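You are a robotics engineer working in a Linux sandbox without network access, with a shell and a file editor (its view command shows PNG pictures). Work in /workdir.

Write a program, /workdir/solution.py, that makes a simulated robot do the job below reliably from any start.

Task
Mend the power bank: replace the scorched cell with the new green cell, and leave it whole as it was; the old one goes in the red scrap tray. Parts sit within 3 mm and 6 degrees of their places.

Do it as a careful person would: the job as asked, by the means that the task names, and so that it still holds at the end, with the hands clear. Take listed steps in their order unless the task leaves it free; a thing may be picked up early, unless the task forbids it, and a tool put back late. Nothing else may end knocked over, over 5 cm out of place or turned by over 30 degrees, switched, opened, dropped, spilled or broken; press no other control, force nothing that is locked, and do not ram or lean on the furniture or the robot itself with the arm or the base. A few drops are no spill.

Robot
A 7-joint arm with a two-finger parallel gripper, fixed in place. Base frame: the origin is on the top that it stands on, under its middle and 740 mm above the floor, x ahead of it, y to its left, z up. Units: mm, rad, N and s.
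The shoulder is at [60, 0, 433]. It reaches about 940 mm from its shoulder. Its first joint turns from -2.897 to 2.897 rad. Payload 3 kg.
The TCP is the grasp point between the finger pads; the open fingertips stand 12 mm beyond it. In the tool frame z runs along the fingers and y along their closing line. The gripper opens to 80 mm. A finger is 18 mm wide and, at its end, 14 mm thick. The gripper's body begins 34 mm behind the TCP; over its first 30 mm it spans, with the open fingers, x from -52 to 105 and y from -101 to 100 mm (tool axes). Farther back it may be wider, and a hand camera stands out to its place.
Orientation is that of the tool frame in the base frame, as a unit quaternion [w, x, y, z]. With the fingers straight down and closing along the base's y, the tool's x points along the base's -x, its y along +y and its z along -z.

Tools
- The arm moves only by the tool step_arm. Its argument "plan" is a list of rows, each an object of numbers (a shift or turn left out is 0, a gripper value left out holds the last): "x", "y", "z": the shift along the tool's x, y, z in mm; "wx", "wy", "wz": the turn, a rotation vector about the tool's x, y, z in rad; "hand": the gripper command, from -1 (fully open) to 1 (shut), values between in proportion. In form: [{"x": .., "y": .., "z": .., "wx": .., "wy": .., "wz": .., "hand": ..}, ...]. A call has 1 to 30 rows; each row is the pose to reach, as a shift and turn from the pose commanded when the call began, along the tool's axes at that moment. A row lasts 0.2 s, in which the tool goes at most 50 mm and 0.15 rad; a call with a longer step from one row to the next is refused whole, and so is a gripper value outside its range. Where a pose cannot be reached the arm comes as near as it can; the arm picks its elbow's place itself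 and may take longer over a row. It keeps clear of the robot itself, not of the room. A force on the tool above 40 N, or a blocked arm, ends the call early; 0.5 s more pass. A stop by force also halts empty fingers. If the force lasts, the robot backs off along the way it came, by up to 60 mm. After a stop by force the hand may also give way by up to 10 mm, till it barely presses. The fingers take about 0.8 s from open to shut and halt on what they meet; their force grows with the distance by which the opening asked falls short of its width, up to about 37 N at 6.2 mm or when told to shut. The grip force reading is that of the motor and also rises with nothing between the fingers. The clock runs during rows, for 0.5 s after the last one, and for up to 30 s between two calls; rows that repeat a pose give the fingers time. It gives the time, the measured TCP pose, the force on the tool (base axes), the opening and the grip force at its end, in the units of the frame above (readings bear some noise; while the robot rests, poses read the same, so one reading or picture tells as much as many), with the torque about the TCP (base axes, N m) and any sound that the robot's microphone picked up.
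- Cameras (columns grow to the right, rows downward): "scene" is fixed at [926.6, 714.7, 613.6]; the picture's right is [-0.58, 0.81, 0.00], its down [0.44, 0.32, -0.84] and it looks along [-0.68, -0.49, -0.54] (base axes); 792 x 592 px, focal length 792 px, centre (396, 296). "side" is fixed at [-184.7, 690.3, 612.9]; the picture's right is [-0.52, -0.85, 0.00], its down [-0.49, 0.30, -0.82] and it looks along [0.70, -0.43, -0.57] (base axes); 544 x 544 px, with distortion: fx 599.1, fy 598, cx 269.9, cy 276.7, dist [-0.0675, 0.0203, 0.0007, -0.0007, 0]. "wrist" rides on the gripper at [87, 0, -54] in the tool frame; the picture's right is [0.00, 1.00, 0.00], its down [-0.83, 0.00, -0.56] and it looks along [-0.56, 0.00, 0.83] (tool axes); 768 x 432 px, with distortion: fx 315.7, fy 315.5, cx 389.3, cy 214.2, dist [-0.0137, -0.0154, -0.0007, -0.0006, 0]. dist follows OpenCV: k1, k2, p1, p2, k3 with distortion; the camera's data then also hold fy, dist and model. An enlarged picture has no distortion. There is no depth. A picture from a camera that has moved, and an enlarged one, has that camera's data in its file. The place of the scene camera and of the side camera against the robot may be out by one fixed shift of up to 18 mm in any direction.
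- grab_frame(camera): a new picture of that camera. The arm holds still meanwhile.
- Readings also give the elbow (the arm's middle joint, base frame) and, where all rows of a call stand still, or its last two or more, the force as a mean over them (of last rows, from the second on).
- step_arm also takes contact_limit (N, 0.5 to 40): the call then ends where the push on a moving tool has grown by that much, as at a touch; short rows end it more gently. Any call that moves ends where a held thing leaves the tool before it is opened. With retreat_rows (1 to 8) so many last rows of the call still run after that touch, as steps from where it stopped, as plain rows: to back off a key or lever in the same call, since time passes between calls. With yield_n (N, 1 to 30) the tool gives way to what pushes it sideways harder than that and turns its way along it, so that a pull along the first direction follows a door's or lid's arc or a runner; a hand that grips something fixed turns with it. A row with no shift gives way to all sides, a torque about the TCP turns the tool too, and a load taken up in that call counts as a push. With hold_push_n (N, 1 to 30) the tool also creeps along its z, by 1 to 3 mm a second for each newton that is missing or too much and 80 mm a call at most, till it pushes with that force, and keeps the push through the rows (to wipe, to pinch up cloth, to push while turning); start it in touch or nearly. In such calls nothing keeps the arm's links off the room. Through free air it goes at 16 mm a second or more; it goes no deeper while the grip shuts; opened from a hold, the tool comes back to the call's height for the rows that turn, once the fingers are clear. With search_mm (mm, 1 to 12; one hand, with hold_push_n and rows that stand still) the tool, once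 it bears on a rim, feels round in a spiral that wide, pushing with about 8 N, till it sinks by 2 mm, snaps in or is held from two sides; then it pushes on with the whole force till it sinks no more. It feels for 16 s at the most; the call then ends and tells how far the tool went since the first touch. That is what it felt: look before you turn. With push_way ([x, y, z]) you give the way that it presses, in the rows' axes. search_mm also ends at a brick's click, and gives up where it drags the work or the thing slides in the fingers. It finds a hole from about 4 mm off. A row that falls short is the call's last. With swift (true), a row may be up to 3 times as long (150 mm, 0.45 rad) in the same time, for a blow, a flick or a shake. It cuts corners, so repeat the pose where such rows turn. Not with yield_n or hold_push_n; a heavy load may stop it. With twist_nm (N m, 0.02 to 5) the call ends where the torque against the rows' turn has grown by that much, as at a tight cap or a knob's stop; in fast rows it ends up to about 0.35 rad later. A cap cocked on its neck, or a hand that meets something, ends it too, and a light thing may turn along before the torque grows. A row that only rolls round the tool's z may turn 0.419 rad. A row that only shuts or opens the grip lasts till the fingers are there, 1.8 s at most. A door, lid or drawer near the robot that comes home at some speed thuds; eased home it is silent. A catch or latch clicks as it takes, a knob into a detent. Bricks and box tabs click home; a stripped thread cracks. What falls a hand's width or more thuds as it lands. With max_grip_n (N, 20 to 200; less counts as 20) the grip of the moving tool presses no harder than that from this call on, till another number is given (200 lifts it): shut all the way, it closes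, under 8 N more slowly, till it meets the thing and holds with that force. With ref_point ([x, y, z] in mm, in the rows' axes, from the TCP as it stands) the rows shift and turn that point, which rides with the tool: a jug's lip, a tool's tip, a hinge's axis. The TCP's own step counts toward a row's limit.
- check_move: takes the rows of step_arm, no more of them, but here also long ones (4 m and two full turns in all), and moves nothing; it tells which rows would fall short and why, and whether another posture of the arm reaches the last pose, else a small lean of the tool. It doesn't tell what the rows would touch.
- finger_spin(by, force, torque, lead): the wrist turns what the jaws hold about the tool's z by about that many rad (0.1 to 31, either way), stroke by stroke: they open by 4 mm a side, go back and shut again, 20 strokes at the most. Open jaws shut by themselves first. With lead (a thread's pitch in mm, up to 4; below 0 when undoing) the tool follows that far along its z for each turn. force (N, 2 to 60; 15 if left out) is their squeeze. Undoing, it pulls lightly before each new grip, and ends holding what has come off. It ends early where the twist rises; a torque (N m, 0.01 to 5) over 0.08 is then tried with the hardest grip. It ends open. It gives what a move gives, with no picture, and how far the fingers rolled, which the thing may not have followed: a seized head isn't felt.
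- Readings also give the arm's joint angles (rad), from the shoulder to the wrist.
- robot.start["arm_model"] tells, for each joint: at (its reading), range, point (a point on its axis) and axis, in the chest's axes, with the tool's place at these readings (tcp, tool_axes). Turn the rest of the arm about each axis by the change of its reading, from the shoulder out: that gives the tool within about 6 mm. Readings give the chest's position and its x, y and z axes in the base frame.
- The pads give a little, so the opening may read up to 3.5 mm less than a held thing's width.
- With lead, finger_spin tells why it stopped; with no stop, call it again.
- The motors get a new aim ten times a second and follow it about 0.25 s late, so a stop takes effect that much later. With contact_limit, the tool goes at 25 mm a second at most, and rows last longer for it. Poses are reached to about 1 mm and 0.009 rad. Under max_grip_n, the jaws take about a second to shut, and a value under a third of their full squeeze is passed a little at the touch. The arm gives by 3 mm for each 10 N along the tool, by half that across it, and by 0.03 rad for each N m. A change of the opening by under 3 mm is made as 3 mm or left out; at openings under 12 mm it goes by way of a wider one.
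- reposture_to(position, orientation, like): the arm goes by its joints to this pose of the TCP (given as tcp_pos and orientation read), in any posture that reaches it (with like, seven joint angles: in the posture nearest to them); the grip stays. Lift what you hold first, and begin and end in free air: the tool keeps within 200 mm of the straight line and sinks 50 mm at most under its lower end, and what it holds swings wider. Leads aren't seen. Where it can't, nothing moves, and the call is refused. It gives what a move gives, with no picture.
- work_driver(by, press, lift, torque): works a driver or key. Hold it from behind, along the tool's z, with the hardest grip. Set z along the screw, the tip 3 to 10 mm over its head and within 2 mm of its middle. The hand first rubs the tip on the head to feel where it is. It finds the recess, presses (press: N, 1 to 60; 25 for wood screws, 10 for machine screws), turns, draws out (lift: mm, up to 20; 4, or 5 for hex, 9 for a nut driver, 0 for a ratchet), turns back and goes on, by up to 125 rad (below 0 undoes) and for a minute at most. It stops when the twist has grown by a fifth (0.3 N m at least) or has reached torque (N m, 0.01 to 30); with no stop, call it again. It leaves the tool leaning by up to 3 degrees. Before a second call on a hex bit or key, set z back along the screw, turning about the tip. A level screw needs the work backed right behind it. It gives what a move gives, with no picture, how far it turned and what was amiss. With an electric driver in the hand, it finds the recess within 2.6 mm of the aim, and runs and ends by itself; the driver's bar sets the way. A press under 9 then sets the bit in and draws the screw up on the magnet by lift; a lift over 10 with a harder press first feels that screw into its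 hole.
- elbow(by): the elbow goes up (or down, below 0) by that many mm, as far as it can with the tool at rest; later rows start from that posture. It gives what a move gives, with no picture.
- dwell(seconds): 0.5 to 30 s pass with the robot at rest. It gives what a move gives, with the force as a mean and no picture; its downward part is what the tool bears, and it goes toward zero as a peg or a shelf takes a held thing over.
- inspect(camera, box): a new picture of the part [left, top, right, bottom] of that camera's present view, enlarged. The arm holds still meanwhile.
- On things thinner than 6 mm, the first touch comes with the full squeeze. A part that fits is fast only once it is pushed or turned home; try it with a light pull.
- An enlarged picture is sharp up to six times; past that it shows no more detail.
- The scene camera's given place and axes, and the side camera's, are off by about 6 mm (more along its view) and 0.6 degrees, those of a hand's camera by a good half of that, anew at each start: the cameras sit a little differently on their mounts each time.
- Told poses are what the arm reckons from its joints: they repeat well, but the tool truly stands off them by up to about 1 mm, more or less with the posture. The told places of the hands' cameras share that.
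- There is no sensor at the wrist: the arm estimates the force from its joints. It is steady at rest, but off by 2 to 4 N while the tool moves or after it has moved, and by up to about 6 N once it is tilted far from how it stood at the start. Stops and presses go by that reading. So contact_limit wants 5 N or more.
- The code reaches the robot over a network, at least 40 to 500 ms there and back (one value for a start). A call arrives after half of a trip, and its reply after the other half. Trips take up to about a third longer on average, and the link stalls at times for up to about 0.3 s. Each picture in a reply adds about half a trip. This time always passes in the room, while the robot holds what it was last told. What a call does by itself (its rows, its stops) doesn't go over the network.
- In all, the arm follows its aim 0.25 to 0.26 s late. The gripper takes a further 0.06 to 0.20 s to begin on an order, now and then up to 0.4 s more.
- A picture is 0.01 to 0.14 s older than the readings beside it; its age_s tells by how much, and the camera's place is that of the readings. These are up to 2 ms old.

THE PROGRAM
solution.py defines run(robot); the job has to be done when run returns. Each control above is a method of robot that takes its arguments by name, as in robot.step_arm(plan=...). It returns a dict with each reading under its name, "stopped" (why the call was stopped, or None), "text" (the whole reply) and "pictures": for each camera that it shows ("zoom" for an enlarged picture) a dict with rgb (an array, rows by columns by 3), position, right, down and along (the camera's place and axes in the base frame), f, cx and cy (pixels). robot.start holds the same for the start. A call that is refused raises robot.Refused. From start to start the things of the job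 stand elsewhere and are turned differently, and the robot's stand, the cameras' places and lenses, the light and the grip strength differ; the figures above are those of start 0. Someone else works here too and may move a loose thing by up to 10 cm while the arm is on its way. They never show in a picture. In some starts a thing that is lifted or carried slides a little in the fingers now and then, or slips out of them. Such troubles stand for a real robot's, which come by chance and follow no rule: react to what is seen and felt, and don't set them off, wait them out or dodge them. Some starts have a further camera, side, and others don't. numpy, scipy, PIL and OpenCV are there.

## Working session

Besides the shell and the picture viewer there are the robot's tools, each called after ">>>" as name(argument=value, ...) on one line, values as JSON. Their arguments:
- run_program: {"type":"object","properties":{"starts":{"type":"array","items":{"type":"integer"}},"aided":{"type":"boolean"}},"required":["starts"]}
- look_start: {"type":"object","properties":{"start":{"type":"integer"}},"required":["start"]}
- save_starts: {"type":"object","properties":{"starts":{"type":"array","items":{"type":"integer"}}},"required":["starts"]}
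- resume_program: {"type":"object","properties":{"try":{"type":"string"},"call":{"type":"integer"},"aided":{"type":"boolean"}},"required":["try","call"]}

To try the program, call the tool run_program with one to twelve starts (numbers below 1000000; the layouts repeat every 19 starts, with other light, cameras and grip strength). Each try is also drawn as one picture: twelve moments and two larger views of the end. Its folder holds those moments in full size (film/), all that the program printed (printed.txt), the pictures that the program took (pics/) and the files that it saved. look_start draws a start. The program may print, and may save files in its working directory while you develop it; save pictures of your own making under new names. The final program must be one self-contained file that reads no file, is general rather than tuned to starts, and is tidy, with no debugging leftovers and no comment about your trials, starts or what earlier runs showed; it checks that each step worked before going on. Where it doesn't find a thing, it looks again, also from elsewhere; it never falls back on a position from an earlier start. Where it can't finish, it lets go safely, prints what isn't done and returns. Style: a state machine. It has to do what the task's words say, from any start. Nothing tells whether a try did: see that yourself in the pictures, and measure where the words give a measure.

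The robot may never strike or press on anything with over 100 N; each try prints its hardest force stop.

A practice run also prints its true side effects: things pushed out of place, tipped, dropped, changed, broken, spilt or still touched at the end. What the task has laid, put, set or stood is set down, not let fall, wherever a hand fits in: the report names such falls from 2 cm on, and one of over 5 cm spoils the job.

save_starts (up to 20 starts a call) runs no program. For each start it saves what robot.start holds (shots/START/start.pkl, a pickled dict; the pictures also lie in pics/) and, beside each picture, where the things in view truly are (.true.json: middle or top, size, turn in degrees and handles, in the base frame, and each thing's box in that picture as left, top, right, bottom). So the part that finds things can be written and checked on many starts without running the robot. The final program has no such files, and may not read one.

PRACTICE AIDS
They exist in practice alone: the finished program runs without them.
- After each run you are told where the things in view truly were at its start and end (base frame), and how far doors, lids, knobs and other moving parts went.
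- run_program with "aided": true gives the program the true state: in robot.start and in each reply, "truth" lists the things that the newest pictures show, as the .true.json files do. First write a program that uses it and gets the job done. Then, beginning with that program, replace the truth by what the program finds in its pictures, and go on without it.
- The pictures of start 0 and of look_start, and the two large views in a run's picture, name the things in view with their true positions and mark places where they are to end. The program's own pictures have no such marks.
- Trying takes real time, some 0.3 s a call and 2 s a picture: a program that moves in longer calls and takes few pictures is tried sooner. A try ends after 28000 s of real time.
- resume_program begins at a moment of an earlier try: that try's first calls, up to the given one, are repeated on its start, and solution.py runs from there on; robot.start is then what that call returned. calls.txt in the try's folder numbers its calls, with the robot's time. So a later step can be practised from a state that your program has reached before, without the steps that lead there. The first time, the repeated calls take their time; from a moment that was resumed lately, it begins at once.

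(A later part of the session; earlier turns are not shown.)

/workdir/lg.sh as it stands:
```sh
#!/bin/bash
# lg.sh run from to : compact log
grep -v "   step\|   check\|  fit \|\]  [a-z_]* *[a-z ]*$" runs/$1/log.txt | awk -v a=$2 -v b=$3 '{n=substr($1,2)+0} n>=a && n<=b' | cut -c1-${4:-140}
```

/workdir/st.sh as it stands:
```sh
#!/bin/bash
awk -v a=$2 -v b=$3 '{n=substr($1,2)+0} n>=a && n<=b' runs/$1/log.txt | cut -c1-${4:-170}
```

>>> run_program(starts=[0,2,5,10,11,13,14,16], aided=true)

```text
start 0: the program ran to its end; ended at 475 s after 358 calls; force stops 0; side effects: none; picture: runs/033_start0/film.png
truly, at the start (base frame, mm): green cell middle [235.0, 282.0, 15.0], turned 173.0 degrees; power bank lid middle [475.0, 280.0, 49.0], turned -180.0 degrees; red scrap tray top [290.0, 365.0, 10.0], turned -180.0 degrees; scrap tray middle [290.0, 365.0, 19.0], turned -180.0 degrees; clamped power bank middle [475.0, 280.0, 29.0], turned -180.0 degrees
truly, at the end (base frame, mm): green cell middle [491.0, 264.0, 45.0], turned 180.0 degrees; green cell middle [439.0, 377.0, 15.0], turned 135.0 degrees; cell strap middle [367.0, 268.0, 14.0], turned -180.0 degrees; power bank lid middle [643.0, 304.0, 20.0], turned -180.0 degrees; scorched cell middle [479.0, 433.0, 17.0], turned 136.0 degrees; red scrap tray top [448.0, 431.0, 8.0], turned 136.0 degrees; scrap tray middle [448.0, 432.0, 17.0], turned 136.0 degrees; clamped power bank middle [475.0, 280.0, 29.0], turned 180.0 degrees; blue job board middle [475.0, 265.0, 9.0], turned 180.0 degrees; power bank leaflet middle [397.0, -27.0, 133.0], turned 171.0 degrees
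While putting the scorched cell in the scrap tray: the scorched cell has left the fingers.
While putting in the new cell: the new cell has left the fingers.
While putting in the new cell: the vise was not where it was expected.
While putting in the new cell: the vise was not where it was expected.
While putting in the new cell: the vise was not where it was expected.
While putting in the new cell: the vise was not where it was expected.
While putting in the new cell: the vise was not where it was expected.
While putting in the new cell: the vise was not where it was expected.
While putting in the new cell: the vise was not where it was expected.
While putting in the new cell: the vise was not where it was expected.
While putting in the new cell: the vise was not where it was expected.
While putting in the new cell: the vise was not where it was expected.
While putting in the new cell: the vise was not where it was expected.
While putting in the new cell: the vise was not where it was expected.
While putting in the new cell: the vise was not where it was expected.
Not done: putting in the new cell; putting the strap back; putting the lid back; checking the result

start 2: the program ran to its end; ended at 244 s after 239 calls; force stops 0; side effects: none; picture: runs/033_start2/film.png
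truly, at the start (base frame, mm): green cell middle [214.0, 267.0, 15.0], turned -85.0 degrees; power bank lid middle [425.0, 280.0, 49.0], turned -180.0 degrees; red scrap tray top [240.0, 365.0, 10.0], turned -180.0 degrees; power bank leaflet middle [401.0, -27.0, 133.0], turned 172.0 degrees; clamped power bank middle [425.0, 280.0, 29.0], turned -180.0 degrees; blue job board middle [425.0, 265.0, 9.0], turned -180.0 degrees; scrap tray middle [240.0, 365.0, 19.0], turned -180.0 degrees
truly, at the end (base frame, mm): green cell middle [442.0, 295.0, 45.0], turned -180.0 degrees; power bank lid middle [425.0, 280.0, 49.0], turned 180.0 degrees; scorched cell middle [240.0, 364.0, 19.0], turned -180.0 degrees; red scrap tray top [240.0, 365.0, 10.0], turned 180.0 degrees; clamped power bank middle [425.0, 280.0, 29.0], turned 180.0 degrees; blue job board middle [425.0, 265.0, 9.0], turned -180.0 degrees; scrap tray middle [240.0, 365.0, 19.0], turned 180.0 degrees; power bank leaflet middle [401.0, -27.0, 133.0], turned 172.0 degrees
While putting the scorched cell in the scrap tray: the scorched cell has left the fingers.
The power bank is mended and the scorched cell is in the scrap tray.

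start 5: the program ran to its end; ended at 345 s after 303 calls; force stops 0; side effects: none; picture: runs/033_start5/film.png
truly, at the start (base frame, mm): green cell middle [241.0, 280.0, 15.0], turned 134.0 degrees; power bank lid middle [475.0, 280.0, 49.0], turned -180.0 degrees; red scrap tray top [290.0, 365.0, 10.0], turned -180.0 degrees; clamped power bank middle [475.0, 280.0, 29.0], turned -180.0 degrees; blue job board middle [475.0, 265.0, 9.0], turned -180.0 degrees; scrap tray middle [290.0, 365.0, 19.0], turned -180.0 degrees
truly, at the end (base frame, mm): green cell middle [491.0, 295.0, 45.0], turned -180.0 degrees; power bank lid middle [475.0, 280.0, 49.0], turned -180.0 degrees; scorched cell middle [290.0, 368.0, 19.0], turned -180.0 degrees; red scrap tray top [290.0, 365.0, 10.0], turned 180.0 degrees; clamped power bank middle [475.0, 280.0, 29.0], turned -180.0 degrees; blue job board middle [475.0, 265.0, 9.0], turned -180.0 degrees; scrap tray middle [290.0, 365.0, 19.0], turned 180.0 degrees; power bank leaflet middle [585.0, -38.0, 133.0], turned 172.0 degrees
While putting the scorched cell in the scrap tray: the scorched cell has left the fingers.
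While putting in the new cell: the new cell has left the fingers.
While putting in the new cell: the fingers missed the new cell.
While putting in the new cell: the new cell has to be gripped anew.
The power bank is mended and the scorched cell is in the scrap tray.

start 10: the program ran to its end; ended at 326 s after 260 calls; force stops 0; side effects: none; picture: runs/033_start10/film.png
truly, at the start (base frame, mm): green cell middle [247.0, 254.0, 15.0], turned 16.0 degrees; power bank lid middle [475.0, 280.0, 49.0], turned -180.0 degrees; red scrap tray top [290.0, 365.0, 10.0], turned -180.0 degrees; power bank leaflet middle [539.0, -22.0, 133.0], turned -175.0 degrees; clamped power bank middle [475.0, 280.0, 29.0], turned -180.0 degrees; blue job board middle [475.0, 265.0, 9.0], turned -180.0 degrees; scrap tray middle [290.0, 365.0, 19.0], turned -180.0 degrees
truly, at the end (base frame, mm): green cell middle [491.0, 295.0, 45.0], turned 180.0 degrees; power bank lid middle [475.0, 280.0, 49.0], turned -180.0 degrees; scorched cell middle [290.0, 365.0, 19.0], turned -180.0 degrees; red scrap tray top [290.0, 365.0, 10.0], turned 180.0 degrees; clamped power bank middle [475.0, 280.0, 29.0], turned 180.0 degrees; blue job board middle [475.0, 265.0, 9.0], turned 180.0 degrees; scrap tray middle [290.0, 365.0, 19.0], turned 180.0 degrees; power bank leaflet middle [539.0, -22.0, 133.0], turned -175.0 degrees
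While putting the scorched cell in the scrap tray: the scorched cell has left the fingers.
While putting in the new cell: the new cell has left the fingers.
The power bank is mended and the scorched cell is in the scrap tray.

start 11: the program ran to its end; ended at 298 s after 285 calls; force stops 0; side effects: none; picture: runs/033_start11/film.png
truly, at the start (base frame, mm): green cell middle [242.0, 267.0, 15.0], turned -51.0 degrees; power bank lid middle [475.0, 280.0, 49.0], turned -180.0 degrees; red scrap tray top [290.0, 365.0, 10.0], turned -180.0 degrees; power bank leaflet middle [441.0, -34.0, 133.0], turned 178.0 degrees; clamped power bank middle [475.0, 280.0, 29.0], turned -180.0 degrees; blue job board middle [475.0, 265.0, 9.0], turned -180.0 degrees; scrap tray middle [290.0, 365.0, 19.0], turned -180.0 degrees
truly, at the end (base frame, mm): green cell middle [491.0, 295.0, 45.0], turned 180.0 degrees; power bank lid middle [475.0, 280.0, 49.0], turned 180.0 degrees; scorched cell middle [290.0, 366.0, 19.0], turned 180.0 degrees; red scrap tray top [290.0, 365.0, 10.0], turned 180.0 degrees; clamped power bank middle [475.0, 280.0, 29.0], turned 180.0 degrees; blue job board middle [475.0, 265.0, 9.0], turned 180.0 degrees; scrap tray middle [290.0, 365.0, 19.0], turned 180.0 degrees; power bank leaflet middle [441.0, -34.0, 133.0], turned 178.0 degrees
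While putting in the new cell: the new cell has left the fingers.
While putting in the new cell: the new cell has left the fingers.
While putting the lid back: the lid is not where it was expected.
The power bank is mended and the scorched cell is in the scrap tray.

start 13: the program ran to its end; ended at 457 s after 383 calls; force stops 0; side effects: pb cell old on the floor; picture: runs/033_start13/film.png
truly, at the start (base frame, mm): green cell middle [259.0, 257.0, 15.0], turned -98.0 degrees; power bank lid middle [475.0, 280.0, 49.0], turned -180.0 degrees; red scrap tray top [290.0, 365.0, 10.0], turned -180.0 degrees; scrap tray middle [290.0, 365.0, 19.0], turned -180.0 degrees; clamped power bank middle [475.0, 280.0, 29.0], turned -180.0 degrees; blue job board middle [475.0, 265.0, 9.0], turned -180.0 degrees
truly, at the end (base frame, mm): green cell middle [491.0, 264.0, 45.0], turned -180.0 degrees; green cell middle [259.0, 257.0, 15.0], turned -98.0 degrees; cell strap middle [368.0, 256.0, 14.0], turned 180.0 degrees; power bank lid middle [644.0, 303.0, 20.0], turned -180.0 degrees; scorched cell middle [680.0, 1399.0, -731.0], turned 161.0 degrees; red scrap tray top [377.0, 362.0, 10.0], turned 178.0 degrees; scrap tray middle [377.0, 362.0, 19.0], turned 178.0 degrees; clamped power bank middle [475.0, 280.0, 29.0], turned -180.0 degrees; blue job board middle [475.0, 265.0, 9.0], turned 180.0 degrees; power bank leaflet middle [488.0, -27.0, 133.0], turned 174.0 degrees
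While putting the scorched cell in the scrap tray: the scorched cell has left the fingers.
While putting the scorched cell in the scrap tray: the fingers missed the scorched cell.
While putting the scorched cell in the scrap tray: the fingers missed the scorched cell.
While putting the scorched cell in the scrap tray: the fingers missed the scorched cell.
While putting the scorched cell in the scrap tray: the fingers missed the scorched cell.
While putting the scorched cell in the scrap tray: the fingers missed the scorched cell.
While putting the scorched cell in the scrap tray: the fingers missed the scorched cell.
While putting the scorched cell in the scrap tray: the scorched cell is not where it was expected.
While putting the scorched cell in the scrap tray: the fingers missed the scorched cell.
While putting the scorched cell in the scrap tray: the fingers missed the scorched cell.
While putting the scorched cell in the scrap tray: the fingers missed the scorched cell.
While putting the scorched cell in the scrap tray: the fingers missed the scorched cell.
While putting the scorched cell in the scrap tray: the fingers missed the scorched cell.
While putting the scorched cell in the scrap tray: the fingers missed the scorched cell.
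Not done: putting the scorched cell in the scrap tray; putting in the new cell; putting the strap back; putting the lid back; checking the result

start 14: the program ran to its end; ended at 294 s after 277 calls; force stops 0; side effects: none; picture: runs/033_start14/film.png
truly, at the start (base frame, mm): green cell middle [244.0, 615.0, 15.0], turned 120.0 degrees; power bank lid middle [230.0, 375.0, 49.0], turned 90.0 degrees; red scrap tray top [315.0, 560.0, 10.0], turned 90.0 degrees; power bank leaflet middle [-64.0, 483.0, 133.0], turned 93.0 degrees; clamped power bank middle [230.0, 375.0, 29.0], turned 90.0 degrees; blue job board middle [215.0, 375.0, 9.0], turned 90.0 degrees; scrap tray middle [315.0, 560.0, 19.0], turned 90.0 degrees
truly, at the end (base frame, mm): green cell middle [245.0, 359.0, 45.0], turned 90.0 degrees; power bank lid middle [230.0, 375.0, 49.0], turned 90.0 degrees; scorched cell middle [313.0, 560.0, 19.0], turned 90.0 degrees; red scrap tray top [315.0, 560.0, 10.0], turned 90.0 degrees; clamped power bank middle [230.0, 375.0, 29.0], turned 90.0 degrees; blue job board middle [215.0, 375.0, 9.0], turned 90.0 degrees; scrap tray middle [315.0, 560.0, 19.0], turned 90.0 degrees; power bank leaflet middle [-64.0, 483.0, 133.0], turned 93.0 degrees
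While putting the scorched cell in the scrap tray: the scorched cell has left the fingers.
While putting in the new cell: the new cell has left the fingers.
The power bank is mended and the scorched cell is in the scrap tray.

start 16: the program ran to its end; ended at 1186 s after 781 calls; force stops 0; side effects: pb cell old on the floor; pb cell old was dropped, not set down; picture: runs/033_start16/film.png
truly, at the start (base frame, mm): green cell middle [262.0, -6.0, 15.0], turned -122.0 degrees; power bank lid middle [463.0, -138.0, 49.0], turned 135.0 degrees; red scrap tray top [392.0, 53.0, 10.0], turned 135.0 degrees; clamped power bank middle [463.0, -138.0, 29.0], turned 135.0 degrees; scrap tray middle [392.0, 53.0, 19.0], turned 135.0 degrees; blue job board middle [453.0, -148.0, 9.0], turned 135.0 degrees; power bank leaflet middle [232.0, -331.0, 133.0], turned 136.0 degrees
truly, at the end (base frame, mm): green cell middle [464.0, -160.0, 45.0], turned 135.0 degrees; green cell middle [262.0, -6.0, 15.0], turned -122.0 degrees; cell strap middle [370.0, -78.0, 14.0], turned 135.0 degrees; power bank lid middle [599.0, -240.0, 20.0], turned 135.0 degrees; red scrap tray top [392.0, 53.0, 10.0], turned 135.0 degrees; scrap tray middle [392.0, 53.0, 19.0], turned 135.0 degrees; clamped power bank middle [463.0, -138.0, 29.0], turned 135.0 degrees; blue job board middle [453.0, -149.0, 9.0], turned 135.0 degrees; power bank leaflet middle [232.0, -331.0, 133.0], turned 136.0 degrees
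While putting the scorched cell in the scrap tray: the scorched cell has left the fingers.
While putting the scorched cell in the scrap tray: the scorched cell is not to be found.
While putting the scorched cell in the scrap tray: the scorched cell is not where it was expected.
While putting the scorched cell in the scrap tray: the scorched cell is not to be found.
While putting the scorched cell in the scrap tray: the scorched cell is not to be found.
While putting the scorched cell in the scrap tray: the scorched cell is not to be found.
While putting the scorched cell in the scrap tray: the scorched cell is not to be found.
While putting the scorched cell in the scrap tray: the scorched cell is not to be found.
While putting the scorched cell in the scrap tray: the scorched cell is not to be found.
While putting the scorched cell in the scrap tray: the scorched cell is not to be found.
While putting the scorched cell in the scrap tray: the scorched cell is not to be found.
While putting the scorched cell in the scrap tray: the scorched cell is not where it was expected.
While putting the scorched cell in the scrap tray: the scorched cell is not to be found.
While putting the scorched cell in the scrap tray: the scorched cell is not to be found.
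Not done: putting the scorched cell in the scrap tray; putting in the new cell; putting the strap back; putting the lid back; checking the result
```

```bash
cd /workdir && ./lg.sh 033_start0 84 260 220 | head -70; ./st.sh 033_start0 225 262 150 | grep -v "   step" | head -50
```

```text
[84]    TRUTH {'cell strap': ([367.0, 268.0, 14.0], -180.0, 0)}
[84] SCRAP_OLD_CELL
[87]   found scrap tray [-184.81, 84.82, 6.0, 0.0, 0.0, 0.05]
[89]   grip [-4.    3.48  8.62 -0.    3.08 -0.6 ] [17.  22.5  1.5]
[103]    TRUTH {'scorched cell': ([491.0, 295.0, 67.0], -180.0, 3)}
[103]   hold [-3.02  1.11  9.76] [0.   0.22 0.19]
[103]   offset [0.   0.8  0.78] side 15.55
[105] DROP scorched cell row 4 of 13
[105] SETBACK the scorched cell has left the fingers
[106] SCRAP_OLD_CELL
[109]   found scrap tray [-185.24, 84.78, 6.0, 0.0, 0.0, 0.01]
[109]   tray_is_filled -> False
[112]    TRUTH {'scorched cell': ([446.0, 319.0, 31.0], -180.0, 23)}
[116]   found scorched cell [-28.53, 39.39, 30.17, -0.02, -0.27, 0.2]
[118]   grip [ 0.    5.    8.   -2.22  2.22  0.  ] [64.  74.   4.5]
[128]    TRUTH {'scorched cell': ([447.0, 319.0, 53.0], 180.0, 23)}
[128]   hold [ 4.74 -0.45  9.32] [-0.   -0.64 89.62]
[131]    TRUTH {'scorched cell': ([290.0, 365.0, 54.0], 180.0, 23)}
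[131]   hold [ 4.92 -0.59  9.21] [ 0.   -0.12 90.2 ]
[131]   carry -> True [-185.24, 84.78, 19.2, 0.0, 0.0, 0.01]
[138] SCRAP_OLD_CELL
[141]    TRUTH {'scorched cell': ([290.0, 367.0, 19.0], -180.0, 8)}
[141]   found scrap tray [-185.08, 84.85, 6.0, 0.0, 0.0, 0.05]
[141]   tray_is_filled -> True
[141] INSERT_NEW_CELL
[144]   found new cell [-239.94, 1.83, 15.22, 0.0, 0.0, -7.03]
[146]   grip [-4.    0.    7.    0.    3.14  0.  ] [17. 32.  0.]
[156]    TRUTH {'green cell': ([235.0, 282.0, 53.0], 173.0, 0)}
[156]   hold [-3.83  1.01  9.36] [0.   0.32 0.24]
[158] DROP new cell row 6 of 17
[158] SETBACK the new cell has left the fingers
[158] INSERT_NEW_CELL
[161]    TRUTH {'green cell': ([322.0, 321.0, 15.0], -180.0, 142), 'scrap tray': ([290.0, 365.0, 19.0], -180.0, 0)}
[165]   found new cell [-153.03, 40.72, 15.22, 0.0, 0.0, -0.07]
[167]   grip [-9.    0.    7.    0.    3.14  0.  ] [17.   32.    0.25]
[177]    TRUTH {'green cell': ([322.0, 320.0, 51.0], -180.0, 138), 'scorched cell': ([290.0, 355.0, 57.0], -179.0, 77), 'scrap tray': ([290.0, 363.0, 57.0], -180.0, 2)}
[177]   hold [-9.26 -0.42  9.17] [-0.    0.    0.21]
[180]    TRUTH {'green cell': ([491.0, 295.0, 71.0], -180.0, 162), 'scorched cell': ([459.0, 359.0, 51.0], -180.0, 159), 'scrap tray': ([459.0, 338.0, 59.0], -180.0, 20)}
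[180]   hold [-9.31  0.02  8.87] [0.   0.12 0.11]
[180]   carry -> True [16.0, 15.55, 44.4, -22.0, 0.0, 0.0]
[181]    TRUTH {'scorched cell': ([458.0, 359.0, 51.0], -180.0, 159)}
[184]    TRUTH {'green cell': ([505.0, 280.0, 160.0], -180.0, 133), 'scorched cell': ([499.0, 345.0, 170.0], -180.0, 127), 'scrap tray': ([479.0, 323.0, 180.0], -180.0, 29)}
[187]    TRUTH {'green cell': ([477.0, 300.0, 258.0], -90.0, 135), 'scorched cell': ([411.0, 294.0, 268.0], -90.0, 127), 'scrap tray': ([433.0, 275.0, 278.0], -90.0, 28)}
[190]    TRUTH {'green cell': ([494.0, 280.0, 258.0], 180.0, 136), 'scorched cell': ([489.0, 345.0, 268.0], 180.0, 127), 'scrap tray': ([469.0, 323.0, 278.0], 180.0, 29)}
[190] SETBACK the vise was not where it was expected
[190] INSERT_NEW_CELL
[193]    TRUTH {'green cell': ([491.0, 295.0, 70.0], -180.0, 167), 'scorched cell': ([481.0, 359.0, 52.0], -180.0, 160), 'scrap tray': ([459.0, 337.0, 60.0], -180.0, 20)}
[193]   hold [-9.5  -0.25  9.56] [-0.    0.07  0.13]
[193]   carry -> True [16.0, 15.55, 44.4, -22.0, 0.0, 0.0]
[197]    TRUTH {'green cell': ([504.0, 279.0, 159.0], -180.0, 136), 'scorched cell': ([498.0, 346.0, 170.0], -180.0, 130), 'scrap tray': ([479.0, 323.0, 180.0], -180.0, 28)}
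[200]    TRUTH {'green cell': ([477.0, 299.0, 258.0], -90.0, 136), 'scorched cell': ([411.0, 294.0, 269.0], -90.0, 131), 'scrap tray': ([434.0, 274.0, 279.0], -90.0, 28)}
[203]    TRUTH {'green cell': ([494.0, 280.0, 258.0], -180.0, 136), 'scorched cell': ([489.0, 346.0, 269.0], -180.0, 130), 'scrap tray': ([469.0, 323.0, 279.0], -180.0, 29)}
[203] SETBACK the vise was not where it was expected
[203] INSERT_NEW_CELL
[206]    TRUTH {'green cell': ([491.0, 295.0, 71.0], 180.0, 167), 'scorched cell': ([482.0, 359.0, 52.0], 180.0, 160), 'scrap tray': ([459.0, 338.0, 60.0], 180.0, 20)}
[206]   hold [-9.37 -0.17  9.66] [0.   0.06 0.04]
[206]   carry -> True [16.0, 15.55, 44.4, -22.0, 0.0, 0.0]
[210]    TRUTH {'green cell': ([504.0, 280.0, 159.0], 180.0, 136), 'scorched cell': ([499.0, 346.0, 170.0], -180.0, 130), 'scrap tray': ([479.0, 323.0, 180.0], -180.0, 29)}
[213]    TRUTH {'green cell': ([477.0, 300.0, 258.0], -90.0, 136), 'scorched cell': ([411.0, 295.0, 269.0], -90.0, 131), 'scrap tray': ([434.0, 275.0, 279.0], -90.0, 29)}
[216]    TRUTH {'green cell': ([494.0, 279.0, 258.0], 180.0, 136), 'scorched cell': ([489.0, 346.0, 269.0], 180.0, 130), 'scrap tray': ([469.0, 323.0, 279.0], 180.0, 29)}
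[216] SETBACK the vise was not where it was expected
[216] INSERT_NEW_CELL
[219]    TRUTH {'green cell': ([491.0, 296.0, 71.0], -180.0, 167), 'scorched cell': ([481.0, 360.0, 52.0], -180.0, 159), 'scrap tray': ([459.0, 338.0, 60.0], -180.0, 20)}
[219]   hold [-9.38 -0.53  9.7 ] [0.   0.13 0.07]
[219]   carry -> True [16.0, 15.55, 44.4, -22.0, 0.0, 0.0]
[223]    TRUTH {'green cell': ([504.0, 279.0, 159.0], 180.0, 136), 'scorched cell': ([499.0, 346.0, 169.0], 180.0, 130), 'scrap tray': ([479.0, 323.0, 179.0], 180.0, 29)}
[226]    TRUTH {'green cell': ([477.0, 300.0, 258.0], -90.0, 136), 'scorched cell': ([410.0, 295.0, 269.0], -90.0, 130), 'scrap tray': ([433.0, 275.0, 278.0], -90.0, 28)}
[229]    TRUTH {'green cell': ([494.0, 279.0, 258.0], -180.0, 136), 'scorched cell': ([489.0, 346.0, 268.0], -180.0, 130), 'scrap tray': ([469.0, 323.0, 278.0], -180.0, 29)}
[229] SETBACK the vise was not where it was expected
[229] INSERT_NEW_CELL
[226]    TRUTH {'green cell': ([477.0, 300.0, 258.0], -90.0, 136), 'scorched cell': ([410.0, 295.0, 269.0], -90.0, 130), 'scrap tray': ([433.0, 275.0,
[226]   fit not blue [226] [0.42, -0.61, 0.0, 0.0, 0.0, 0.4] sup 0.56
[226]   fit not blue [226] [0.42, -0.61, 0.0, 0.0, 0.0, 0.4] sup 0.56
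[226]   fit not blue [226] [35.27, 7.97, 0.0, 0.0, 0.0, -89.78] sup 0.23
[226]   fit not blue [226] [-77.64, 0.63, 0.0, 0.0, 0.0, -93.3] sup 0.20
[229]    TRUTH {'green cell': ([494.0, 279.0, 258.0], -180.0, 136), 'scorched cell': ([489.0, 346.0, 268.0], -180.0, 130), 'scrap tray': ([469.0, 323.
[229]   fit not blue [229] [-0.16, -0.62, 0.0, 0.0, 0.0, 0.11] sup 0.58
[229]   fit not blue [229] [-36.03, -0.7, 0.0, 0.0, 0.0, 0.12] sup 0.39
[229] SETBACK the vise was not where it was expected
[229]  back_off
[229]  unwind
[229] INSERT_NEW_CELL
[229]  carry
[231]  measure_hold
[232]    TRUTH {'green cell': ([491.0, 296.0, 70.0], -180.0, 167), 'scorched cell': ([481.0, 360.0, 52.0], -180.0, 159), 'scrap tray': ([459.0, 338.0,
[232]   fit green [232] [16.2, 15.77, 69.9, -21.79, 0.05, 0.14] sup 0.58
[232]   fit green [232] [16.2, 15.77, 69.9, -21.79, 0.05, 0.14] sup 0.58
[232]   fit green [232] [16.13, 13.39, 63.77, -22.3, 12.9, -4.58] sup 0.43
[232]   fit green [232] [16.23, 15.76, 69.89, -21.76, 0.04, 0.15] sup 0.58
[232]   hold [-9.31 -0.34  9.82] [0.   0.07 0.14]
[232]   carry -> True [16.0, 15.55, 44.4, -22.0, 0.0, 0.0]
[232]  sight_bank
[233]   fit not blue [233] [-0.1, -0.17, 0.0, 0.0, 0.0, 0.3] sup 0.51
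[233]  find_bank
[236]    TRUTH {'green cell': ([504.0, 280.0, 159.0], -180.0, 136), 'scorched cell': ([499.0, 346.0, 170.0], -180.0, 130), 'scrap tray': ([479.0, 323.
[236]   fit not blue [236] [-0.28, -0.62, 0.0, 0.0, 0.0, -0.01] sup 0.57
[236]   fit not blue [236] [-0.28, -0.62, 0.0, 0.0, 0.0, -0.01] sup 0.57
[236]   fit not blue [236] [-36.17, -0.62, 0.0, 0.0, 0.0, -0.01] sup 0.39
[236]   fit not blue [236] [-85.62, 34.52, 0.0, 0.0, 0.0, -90.44] sup 0.21
[239]    TRUTH {'green cell': ([477.0, 300.0, 258.0], -90.0, 136), 'scorched cell': ([410.0, 295.0, 268.0], -90.0, 130), 'scrap tray': ([433.0, 275.0,
[239]   fit not blue [239] [0.31, -0.82, 0.0, 0.0, 0.0, 0.25] sup 0.56
[239]   fit not blue [239] [0.31, -0.82, 0.0, 0.0, 0.0, 0.25] sup 0.56
[239]   fit not blue [239] [35.14, 15.99, 0.0, 0.0, 0.0, -89.73] sup 0.26
[239]   fit not blue [239] [35.3, -34.75, 0.0, 0.0, 0.0, -89.84] sup 0.30
[242]    TRUTH {'green cell': ([494.0, 279.0, 258.0], 180.0, 136), 'scorched cell': ([489.0, 345.0, 269.0], -180.0, 129), 'scrap tray': ([469.0, 323.0
[242]   fit not blue [242] [-0.22, -1.11, 0.0, 0.0, 0.0, -0.15] sup 0.58
[242]   fit not blue [242] [-35.99, -1.02, 0.0, 0.0, 0.0, -0.23] sup 0.39
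[242] SETBACK the vise was not where it was expected
[242]  back_off
[242]  unwind
[242] INSERT_NEW_CELL
[242]  carry
[244]  measure_hold
[245]    TRUTH {'green cell': ([492.0, 296.0, 70.0], -180.0, 167), 'scorched cell': ([482.0, 360.0, 52.0], -180.0, 159), 'scrap tray': ([460.0, 338.0,
[245]   fit green [245] [16.52, 15.71, 70.21, -22.01, 0.07, -0.02] sup 0.57
[245]   fit green [245] [16.52, 15.71, 70.21, -22.01, 0.07, -0.02] sup 0.57
[245]   fit green [245] [15.74, 12.47, 62.56, -23.09, 16.82, -6.98] sup 0.48
[245]   fit green [245] [16.56, 15.7, 70.19, -21.98, 0.05, -0.0] sup 0.57
[245]   hold [-9.54 -0.27  9.48] [0.   0.12 0.16]
[245]   carry -> True [16.0, 15.55, 44.4, -22.0, 0.0, 0.0]
```

View /workdir/runs/033_start0/film.png

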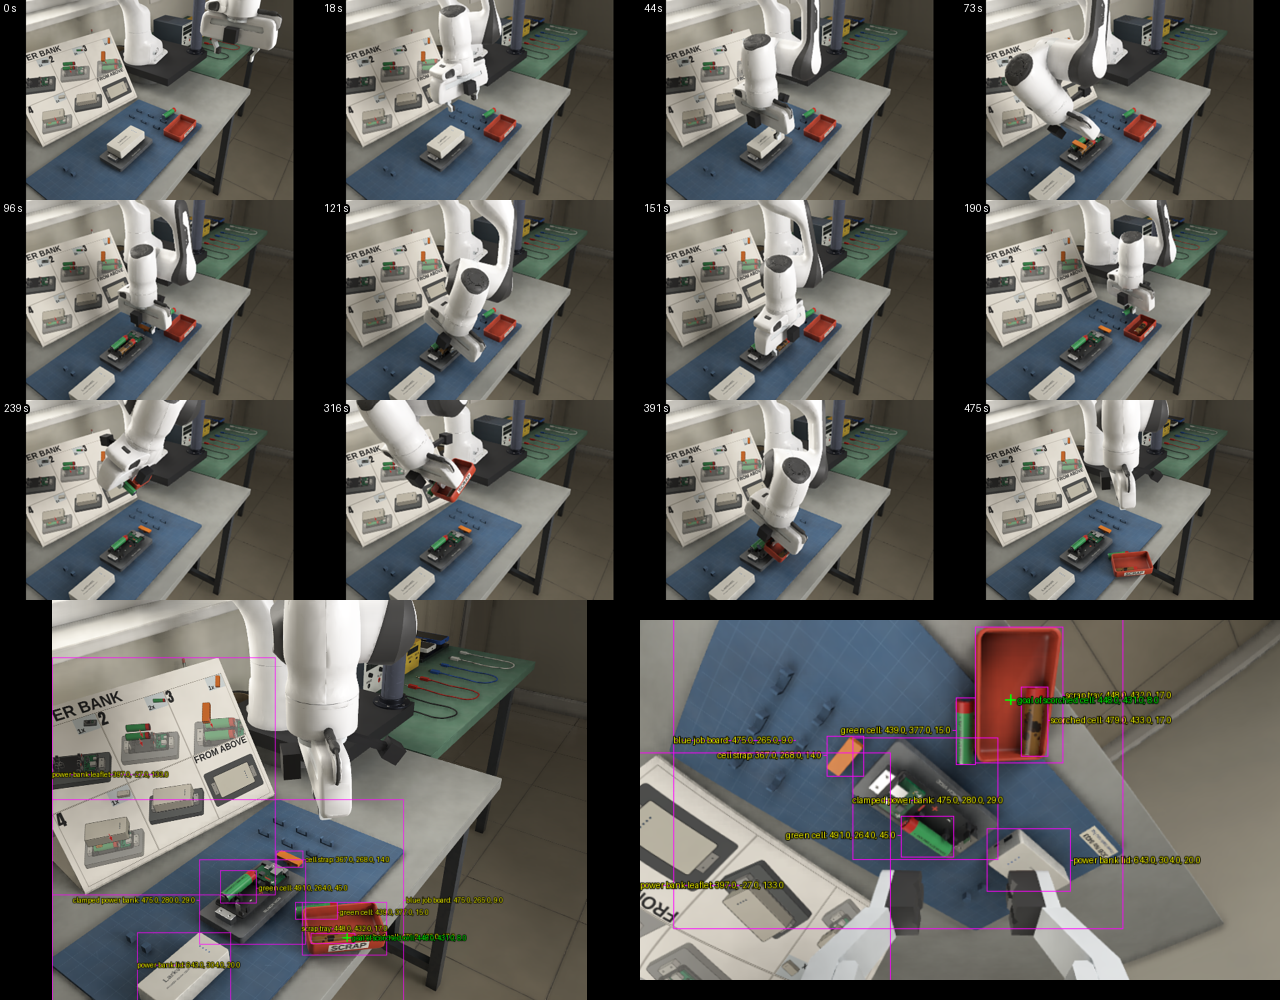

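```bash
cd /workdir && ./st.sh 033_start0 168 176 200 | grep "step" | cut -c1-170; ./lg.sh 033_start13 100 400 220 | head -70
```

```text
[169]    step 1  t 211.4 [313.1, 321.1, 68.3] F [0.4, 0.1, 0.8] T [-0.13, 0.0, 0.03] w 32.0  Q [1.246, 0.583, -0.162, 2.499, 0.951, 0.115, 0.161] E [150.1, 225.1, 652.0] 
[170]    step 2  t 212.6 [312.3, 320.8, 40.7] F [0.7, 0.3, 0.6] T [-0.1, 0.2, 0.04] w 32.0  Q [1.15, 0.672, -0.059, 2.445, 1.014, 0.044, 0.089] E [171.2, 235.9, 629.0] S 
[171]    step 7 {'contact_limit': 7} t 214.7 [313.0, 321.2, 23.1] F [-0.2, 1.0, -1.4] T [-0.11, -0.12, -0.06] w 32.0  Q [1.093, 0.73, -0.003, 2.409, 1.035, 0.003, 0.054] 
[172]    step 2  t 215.8 [313.1, 321.1, 22.9] F [0.1, 0.7, -2.1] T [-0.12, -0.05, -0.02] w 32.0  Q [1.093, 0.73, -0.003, 2.407, 1.035, 0.005, 0.054] E [185.1, 242.0, 613.
[173]    step 1  t 221.6 [313.0, 321.1, 23.1] F [0.0, 1.0, -1.0] T [-0.12, -0.07, -0.1] w 19.8  Q [1.096, 0.73, -0.007, 2.409, 1.033, 0.005, 0.056] E [185.2, 242.2, 614.2
[174]    step 2  t 222.7 [313.1, 321.1, 23.1] F [0.0, 0.7, -1.1] T [-0.08, -0.08, -0.09] w 19.8  Q [1.096, 0.73, -0.007, 2.409, 1.033, 0.005, 0.056] E [185.2, 242.2, 614.
[175]    step 8  t 225.1 [313.0, 320.6, 34.3] F [0.7, -1.1, -1.6] T [0.0, 0.05, -0.06] w 19.8  Q [1.129, 0.693, -0.038, 2.433, 1.018, 0.03, 0.08] E [175.9, 238.0, 623.9] 
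[176]    step 3  t 226.4 [312.7, 320.8, 59.7] F [1.2, -1.1, -0.8] T [-0.02, 0.14, -0.14] w 19.8  Q [1.211, 0.609, -0.122, 2.485, 0.967, 0.086, 0.145] E [156.9, 229.0, 645
[103]    TRUTH {'scorched cell': ([491.0, 296.0, 67.0], 180.0, 2)}
[103]   hold [-2.49 -0.79 10.54] [ 0.   -0.04 -0.06]
[103]   offset [ 0.   -1.06  1.83] side 15.55
[105] DROP scorched cell row 2 of 13
[105] SETBACK the scorched cell has left the fingers
[106] SCRAP_OLD_CELL
[109]    TRUTH {'scorched cell': ([645.0, 1294.0, -731.0], 161.0, 140)}
[109]   found scrap tray [-185.08, 84.77, 6.0, 0.0, 0.0, 0.01]
[109]   tray_is_filled -> False
[113]    TRUTH {'scorched cell': ([680.0, 1399.0, -731.0], 161.0, 117)}
[136]   found scorched cell [-234.07, 85.11, 26.82, 0.0, -0.35, -90.16]
[138]   grip [-4.    0.    7.    3.14  0.    0.  ] [17. 32.  0.]
[145] SETBACK the fingers missed the scorched cell
[146] SCRAP_OLD_CELL
[149]    TRUTH {'scrap tray': ([297.0, 365.0, 19.0], 180.0, 0)}
[149]   found scrap tray [-178.04, 84.59, 6.0, 0.0, 0.0, -0.23]
[149]   tray_is_filled -> False
[156]   found scorched cell [-226.37, 85.22, 27.99, -0.09, 0.52, -90.42]
[158]   grip [-4.    0.    7.    3.14  0.    0.  ] [17. 32.  0.]
[164] SETBACK the fingers missed the scorched cell
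[165] SCRAP_OLD_CELL
[168]    TRUTH {'scrap tray': ([304.0, 365.0, 19.0], 180.0, 0)}
[168]   found scrap tray [-170.8, 84.33, 6.0, 0.0, 0.0, -0.39]
[168]   tray_is_filled -> False
[175]   found scorched cell [-219.14, 85.48, 27.85, -0.11, 0.22, -90.56]
[177]   grip [-4.    0.    7.    3.14  0.    0.  ] [17. 32.  0.]
[183] SETBACK the fingers missed the scorched cell
[184] SCRAP_OLD_CELL
[187]    TRUTH {'scrap tray': ([312.0, 364.0, 19.0], 179.0, 0)}
[187]   found scrap tray [-163.56, 83.25, 6.0, 0.0, 0.0, -1.1]
[187]   tray_is_filled -> False
[194]   found scorched cell [-211.92, 85.67, 27.91, -0.22, 0.13, -91.16]
[196]   grip [-4.    0.    7.    3.14  0.    0.  ] [17. 32.  0.]
[202] SETBACK the fingers missed the scorched cell
[203] SCRAP_OLD_CELL
[206]    TRUTH {'scrap tray': ([319.0, 364.0, 19.0], 179.0, 0)}
[206]   found scrap tray [-156.5, 83.25, 6.0, 0.0, 0.0, -1.19]
[206]   tray_is_filled -> False
[213]   found scorched cell [-204.5, 85.02, 28.17, -0.27, 0.49, -91.42]
[215]   grip [-4.    0.    7.    3.14  0.    0.  ] [17. 32.  0.]
[221] SETBACK the fingers missed the scorched cell
[222] SCRAP_OLD_CELL
[225]    TRUTH {'scrap tray': ([327.0, 364.0, 19.0], 178.0, 0)}
[225]   found scrap tray [-148.57, 83.64, 6.0, 0.0, 0.0, -1.5]
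[225]   tray_is_filled -> False
[232]   found scorched cell [-196.81, 84.98, 28.4, 0.0, -0.07, -91.51]
[234]   grip [-4.    0.    7.    3.14  0.    0.  ] [17. 32.  0.]
[242] SETBACK the fingers missed the scorched cell
[243] SCRAP_OLD_CELL
[246]    TRUTH {'scrap tray': ([334.0, 363.0, 19.0], 179.0, 0)}
[246]   found scrap tray [-141.61, 83.38, 6.0, 0.0, 0.0, -1.5]
[246]   tray_is_filled -> False
[253]   found scorched cell [-189.83, 85.41, 27.73, -0.31, 0.66, -91.64]
[255]   grip [-4.    0.    7.    3.14  0.    0.  ] [17. 32.  0.]
[256] SETBACK the scorched cell is not where it was expected
[257] SCRAP_OLD_CELL
[260]   found scrap tray [-141.59, 83.23, 6.0, 0.0, 0.0, -1.48]
[260]   tray_is_filled -> False
[267]   found scorched cell [-190.06, 85.49, 27.24, 0.31, 0.27, -91.71]
[269]   grip [0.   0.   7.   3.14 0.   0.  ] [17.  32.   0.2]
[275] SETBACK the fingers missed the scorched cell
[276] SCRAP_OLD_CELL
[279]    TRUTH {'scrap tray': ([341.0, 363.0, 19.0], 178.0, 0)}
[279]   found scrap tray [-134.24, 82.97, 6.0, 0.0, 0.0, -1.59]
[279]   tray_is_filled -> False
[286]   found scorched cell [-182.63, 85.62, 27.37, -0.0, 0.11, -91.54]
[288]   grip [-4.    0.    7.    3.14  0.    0.  ] [17. 32.  0.]
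[294] SETBACK the fingers missed the scorched cell
[295] SCRAP_OLD_CELL
[298]    TRUTH {'scrap tray': ([348.0, 363.0, 19.0], 178.0, 0)}
```

```bash
cd /workdir && ./lg.sh 033_start16 100 300 220 | head -40
```

```text
[103]    TRUTH {'scorched cell': ([485.0, -138.0, 67.0], 135.0, 2)}
[103]   hold [-4.05 -0.58 10.04] [-0.    0.58  0.46]
[103]   offset [ 0.   -0.83  1.28] side 15.55
[105] DROP scorched cell row 5 of 13
[105] SETBACK the scorched cell has left the fingers
[106] SCRAP_OLD_CELL
[109]   found scrap tray [-184.89, 84.82, 6.0, 0.0, 0.0, -0.01]
[109]   tray_is_filled -> False
[161] SETBACK the scorched cell is not to be found
[161] SCRAP_OLD_CELL
[164]   found scrap tray [-185.07, 84.89, 6.0, 0.0, 0.0, -0.02]
[164]   tray_is_filled -> False
[191]   found scorched cell [-234.41, 86.34, 24.87, -0.01, 0.15, -90.01]
[193]   grip [-4.    0.    7.    3.14  0.    0.  ] [17. 32.  0.]
[194] SETBACK the scorched cell is not where it was expected
[195] SCRAP_OLD_CELL
[198]   found scrap tray [-185.02, 85.26, 6.0, 0.0, 0.0, 0.03]
[198]   tray_is_filled -> False
[250] SETBACK the scorched cell is not to be found
[250] SCRAP_OLD_CELL
[253]   found scrap tray [-185.14, 85.04, 6.0, 0.0, 0.0, -0.01]
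[253]   tray_is_filled -> False
```

View /workdir/runs/033_start13/film.png

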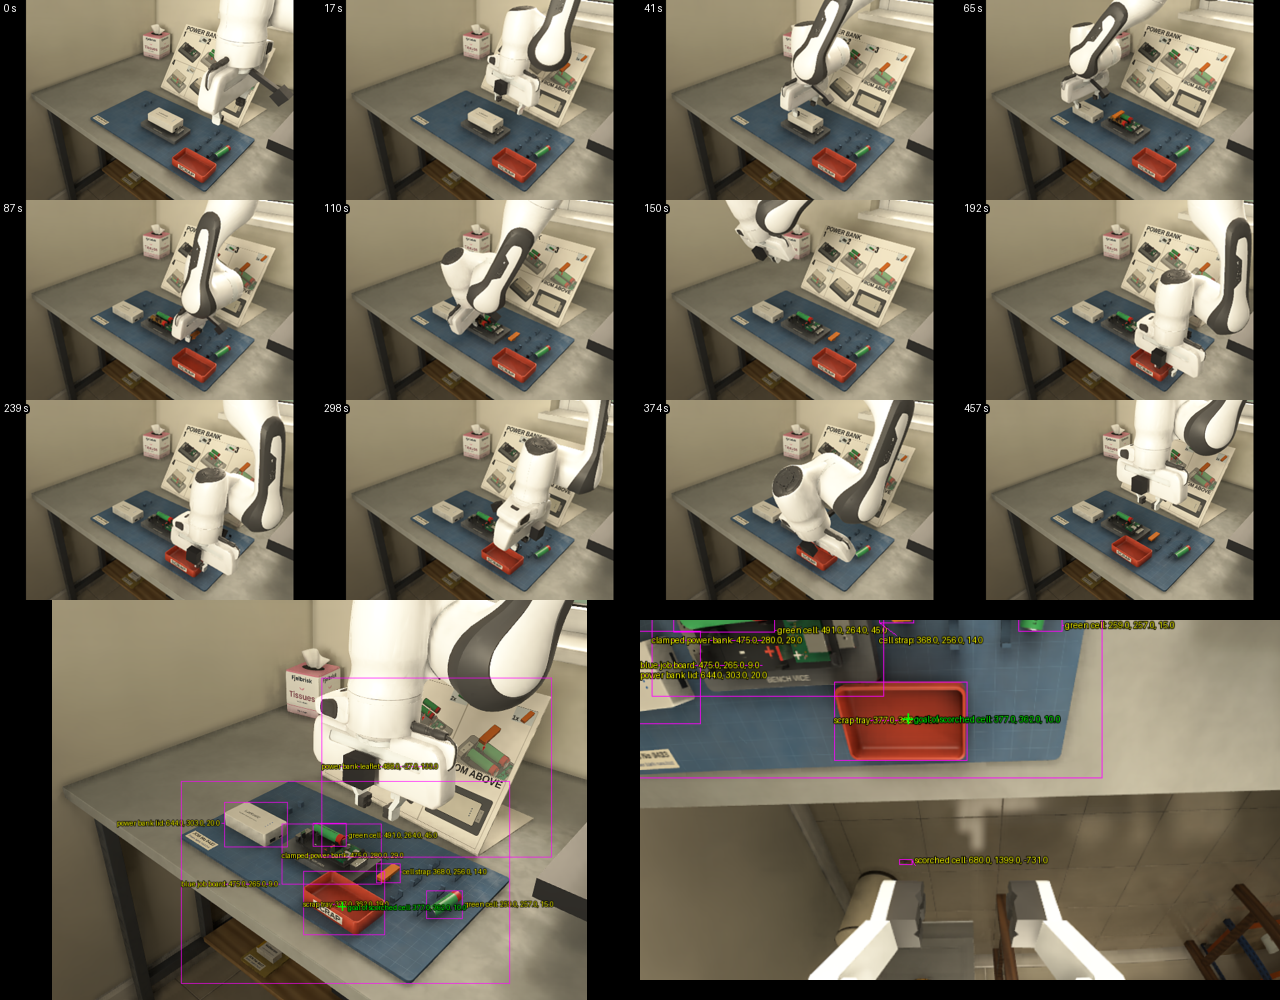

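```bash
cd /workdir && python3 - <<'EOF'
import glob,re
n=0
for f in sorted(glob.glob('runs/0*/log.txt')):
    L=open(f).read().split('\n'); 
    if len(L)>300: n+=1
    for i,l in enumerate(L):
        if 'has left the fingers' in l and not any('DROP' in x for x in L[max(0,i-4):i]):
            steps=[x for x in L[:i] if '   step' in x][-2:]
            print(f[5:-8], l[:80])
            for s in steps: print('      ', s[:150])
            name=l.split('the ')[1].split(' has')[0]
            nxt=[x for x in L[i:] if 'found '+name in x][:1]
            print('      ->',nxt)
print(n)
EOF
```

```text
018_start3 [105] SETBACK the scorched cell has left the fingers
       [104]    step 2  t 151.7 [486.2, 199.2, 53.8] F [0.7, 0.0, -0.5] T [-0.01, 0.03, -0.18] w 16.8 
       [105]    step 8  t 154.3 [485.6, 199.7, 66.1] F [0.9, 0.6, 1.6] T [0.01, 0.01, -0.21] w 0.0 ['stopped in row 8: the held thing left the tool; the comm
      -> []
019_start4 [158] SETBACK the new cell has left the fingers
       [155]    step 2  t 203.1 [433.9, -205.5, 61.9] F [0.2, 1.3, -0.1] T [-0.16, -0.02, -0.04] w 64.1 
       [158]    step 7  t 206.8 [430.5, -218.2, 67.8] F [1.5, 1.3, 0.5] T [-0.23, 0.05, 0.02] w 0.0 ['stopped in row 4: the held thing left the tool; the com
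      -> []
021_start15 [132] SETBACK the new cell has left the fingers
       [131]    step 8  t 147.4 [251.3, 241.4, 36.2] F [-0.2, 0.1, 0.2] T [0.05, -0.11, -0.09] w 17.0 
       [132]    step 2  t 148.7 [251.5, 241.8, 60.7] F [-1.2, 1.3, -0.6] T [-0.14, -0.13, 0.01] w 0.0 ['stopped in row 2: the held thing left the tool; the c
      -> []
021_start18 [48] SETBACK the lid has left the fingers
       [44]    step 2  t 44.7 [475.1, 280.2, 85.8] F [0.9, -0.9, -0.7] T [0.01, 0.05, 0.19] w 58.3 
       [48]    step 10  t 48.5 [642.5, 303.1, 76.2] F [-0.1, -0.9, -0.5] T [-0.1, 0.02, 0.13] w 0.4 ['stopped in row 8: the held thing left the tool; the com
      -> []
021_start18 [133] SETBACK the scorched cell has left the fingers
       [130]    step 2  t 128.1 [487.6, 299.3, 75.7] F [1.9, -0.1, -2.3] T [-0.27, 0.14, -0.1] w 16.9 
       [133]    step 13  t 130.6 [348.0, 354.4, 70.5] F [2.3, 1.6, -1.3] T [-0.34, 0.28, -0.03] w 0.0 ['stopped in row 9: the held thing left the tool; the c
      -> []
021_start7 [105] SETBACK the scorched cell has left the fingers
       [102]    step 2  t 114.5 [486.0, -133.3, 75.0] F [0.1, 1.0, -0.2] T [-0.11, 0.05, -0.01] w 16.9 
       [105]    step 13  t 116.6 [477.2, -97.2, 83.7] F [-0.5, -0.2, -0.5] T [-0.1, 0.06, 0.22] w 0.0 ['stopped in row 4: the held thing left the tool; the c
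      -> []
025_start11 [48] SETBACK the lid has left the fingers
       [44]    step 2  t 45.8 [476.3, 279.5, 86.2] F [1.9, 0.6, -1.6] T [-0.14, 0.18, -0.3] w 58.6 
       [48]    step 10  t 49.2 [643.9, 304.0, 84.9] F [0.3, -0.4, -0.3] T [-0.14, 0.08, -0.06] w 0.0 ['stopped in row 8: the held thing left the tool; the co
      -> ['[55]   found lid [132.08, 27.81, 42.79, -2.26, 8.54, 0.92]']
027_start7 [193] SETBACK the lid has left the fingers
       [190]    step 2  t 213.1 [598.6, -241.0, 59.9] F [-0.4, 0.5, -0.1] T [-0.01, -0.14, -0.02] w 58.5  Q [-0.037, 0.857, -0.344, 1.932, 0.614, 0.457, -0.0
       [193]    step 10  t 215.8 [521.4, -176.9, 91.4] F [0.1, -0.5, 1.0] T [0.14, 0.2, 0.12] w 6.3 ['stopped in row 8: the held thing left the tool; the com
      -> ['[200]   found lid [105.77, 13.48, 55.78, -0.37, 25.35, -7.33]']
033_start11 [156] SETBACK the new cell has left the fingers
       [155]    step 8  t 162.5 [245.7, 262.5, 35.4] F [0.6, -0.6, -2.7] T [0.03, 0.14, -0.17] w 17.0  Q [1.237, 0.731, -0.445, 2.639, -1.051, -0.342, -0.339
       [156]    step 2  t 163.6 [245.6, 262.3, 60.5] F [0.6, -0.8, 0.0] T [0.01, 0.1, -0.08] w 0.0 ['stopped in row 2: the held thing left the tool; the comm
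      -> ['[164]   found new cell [-234.08, -14.66, 15.22, 0.0, 0.0, 128.06]']
63
```

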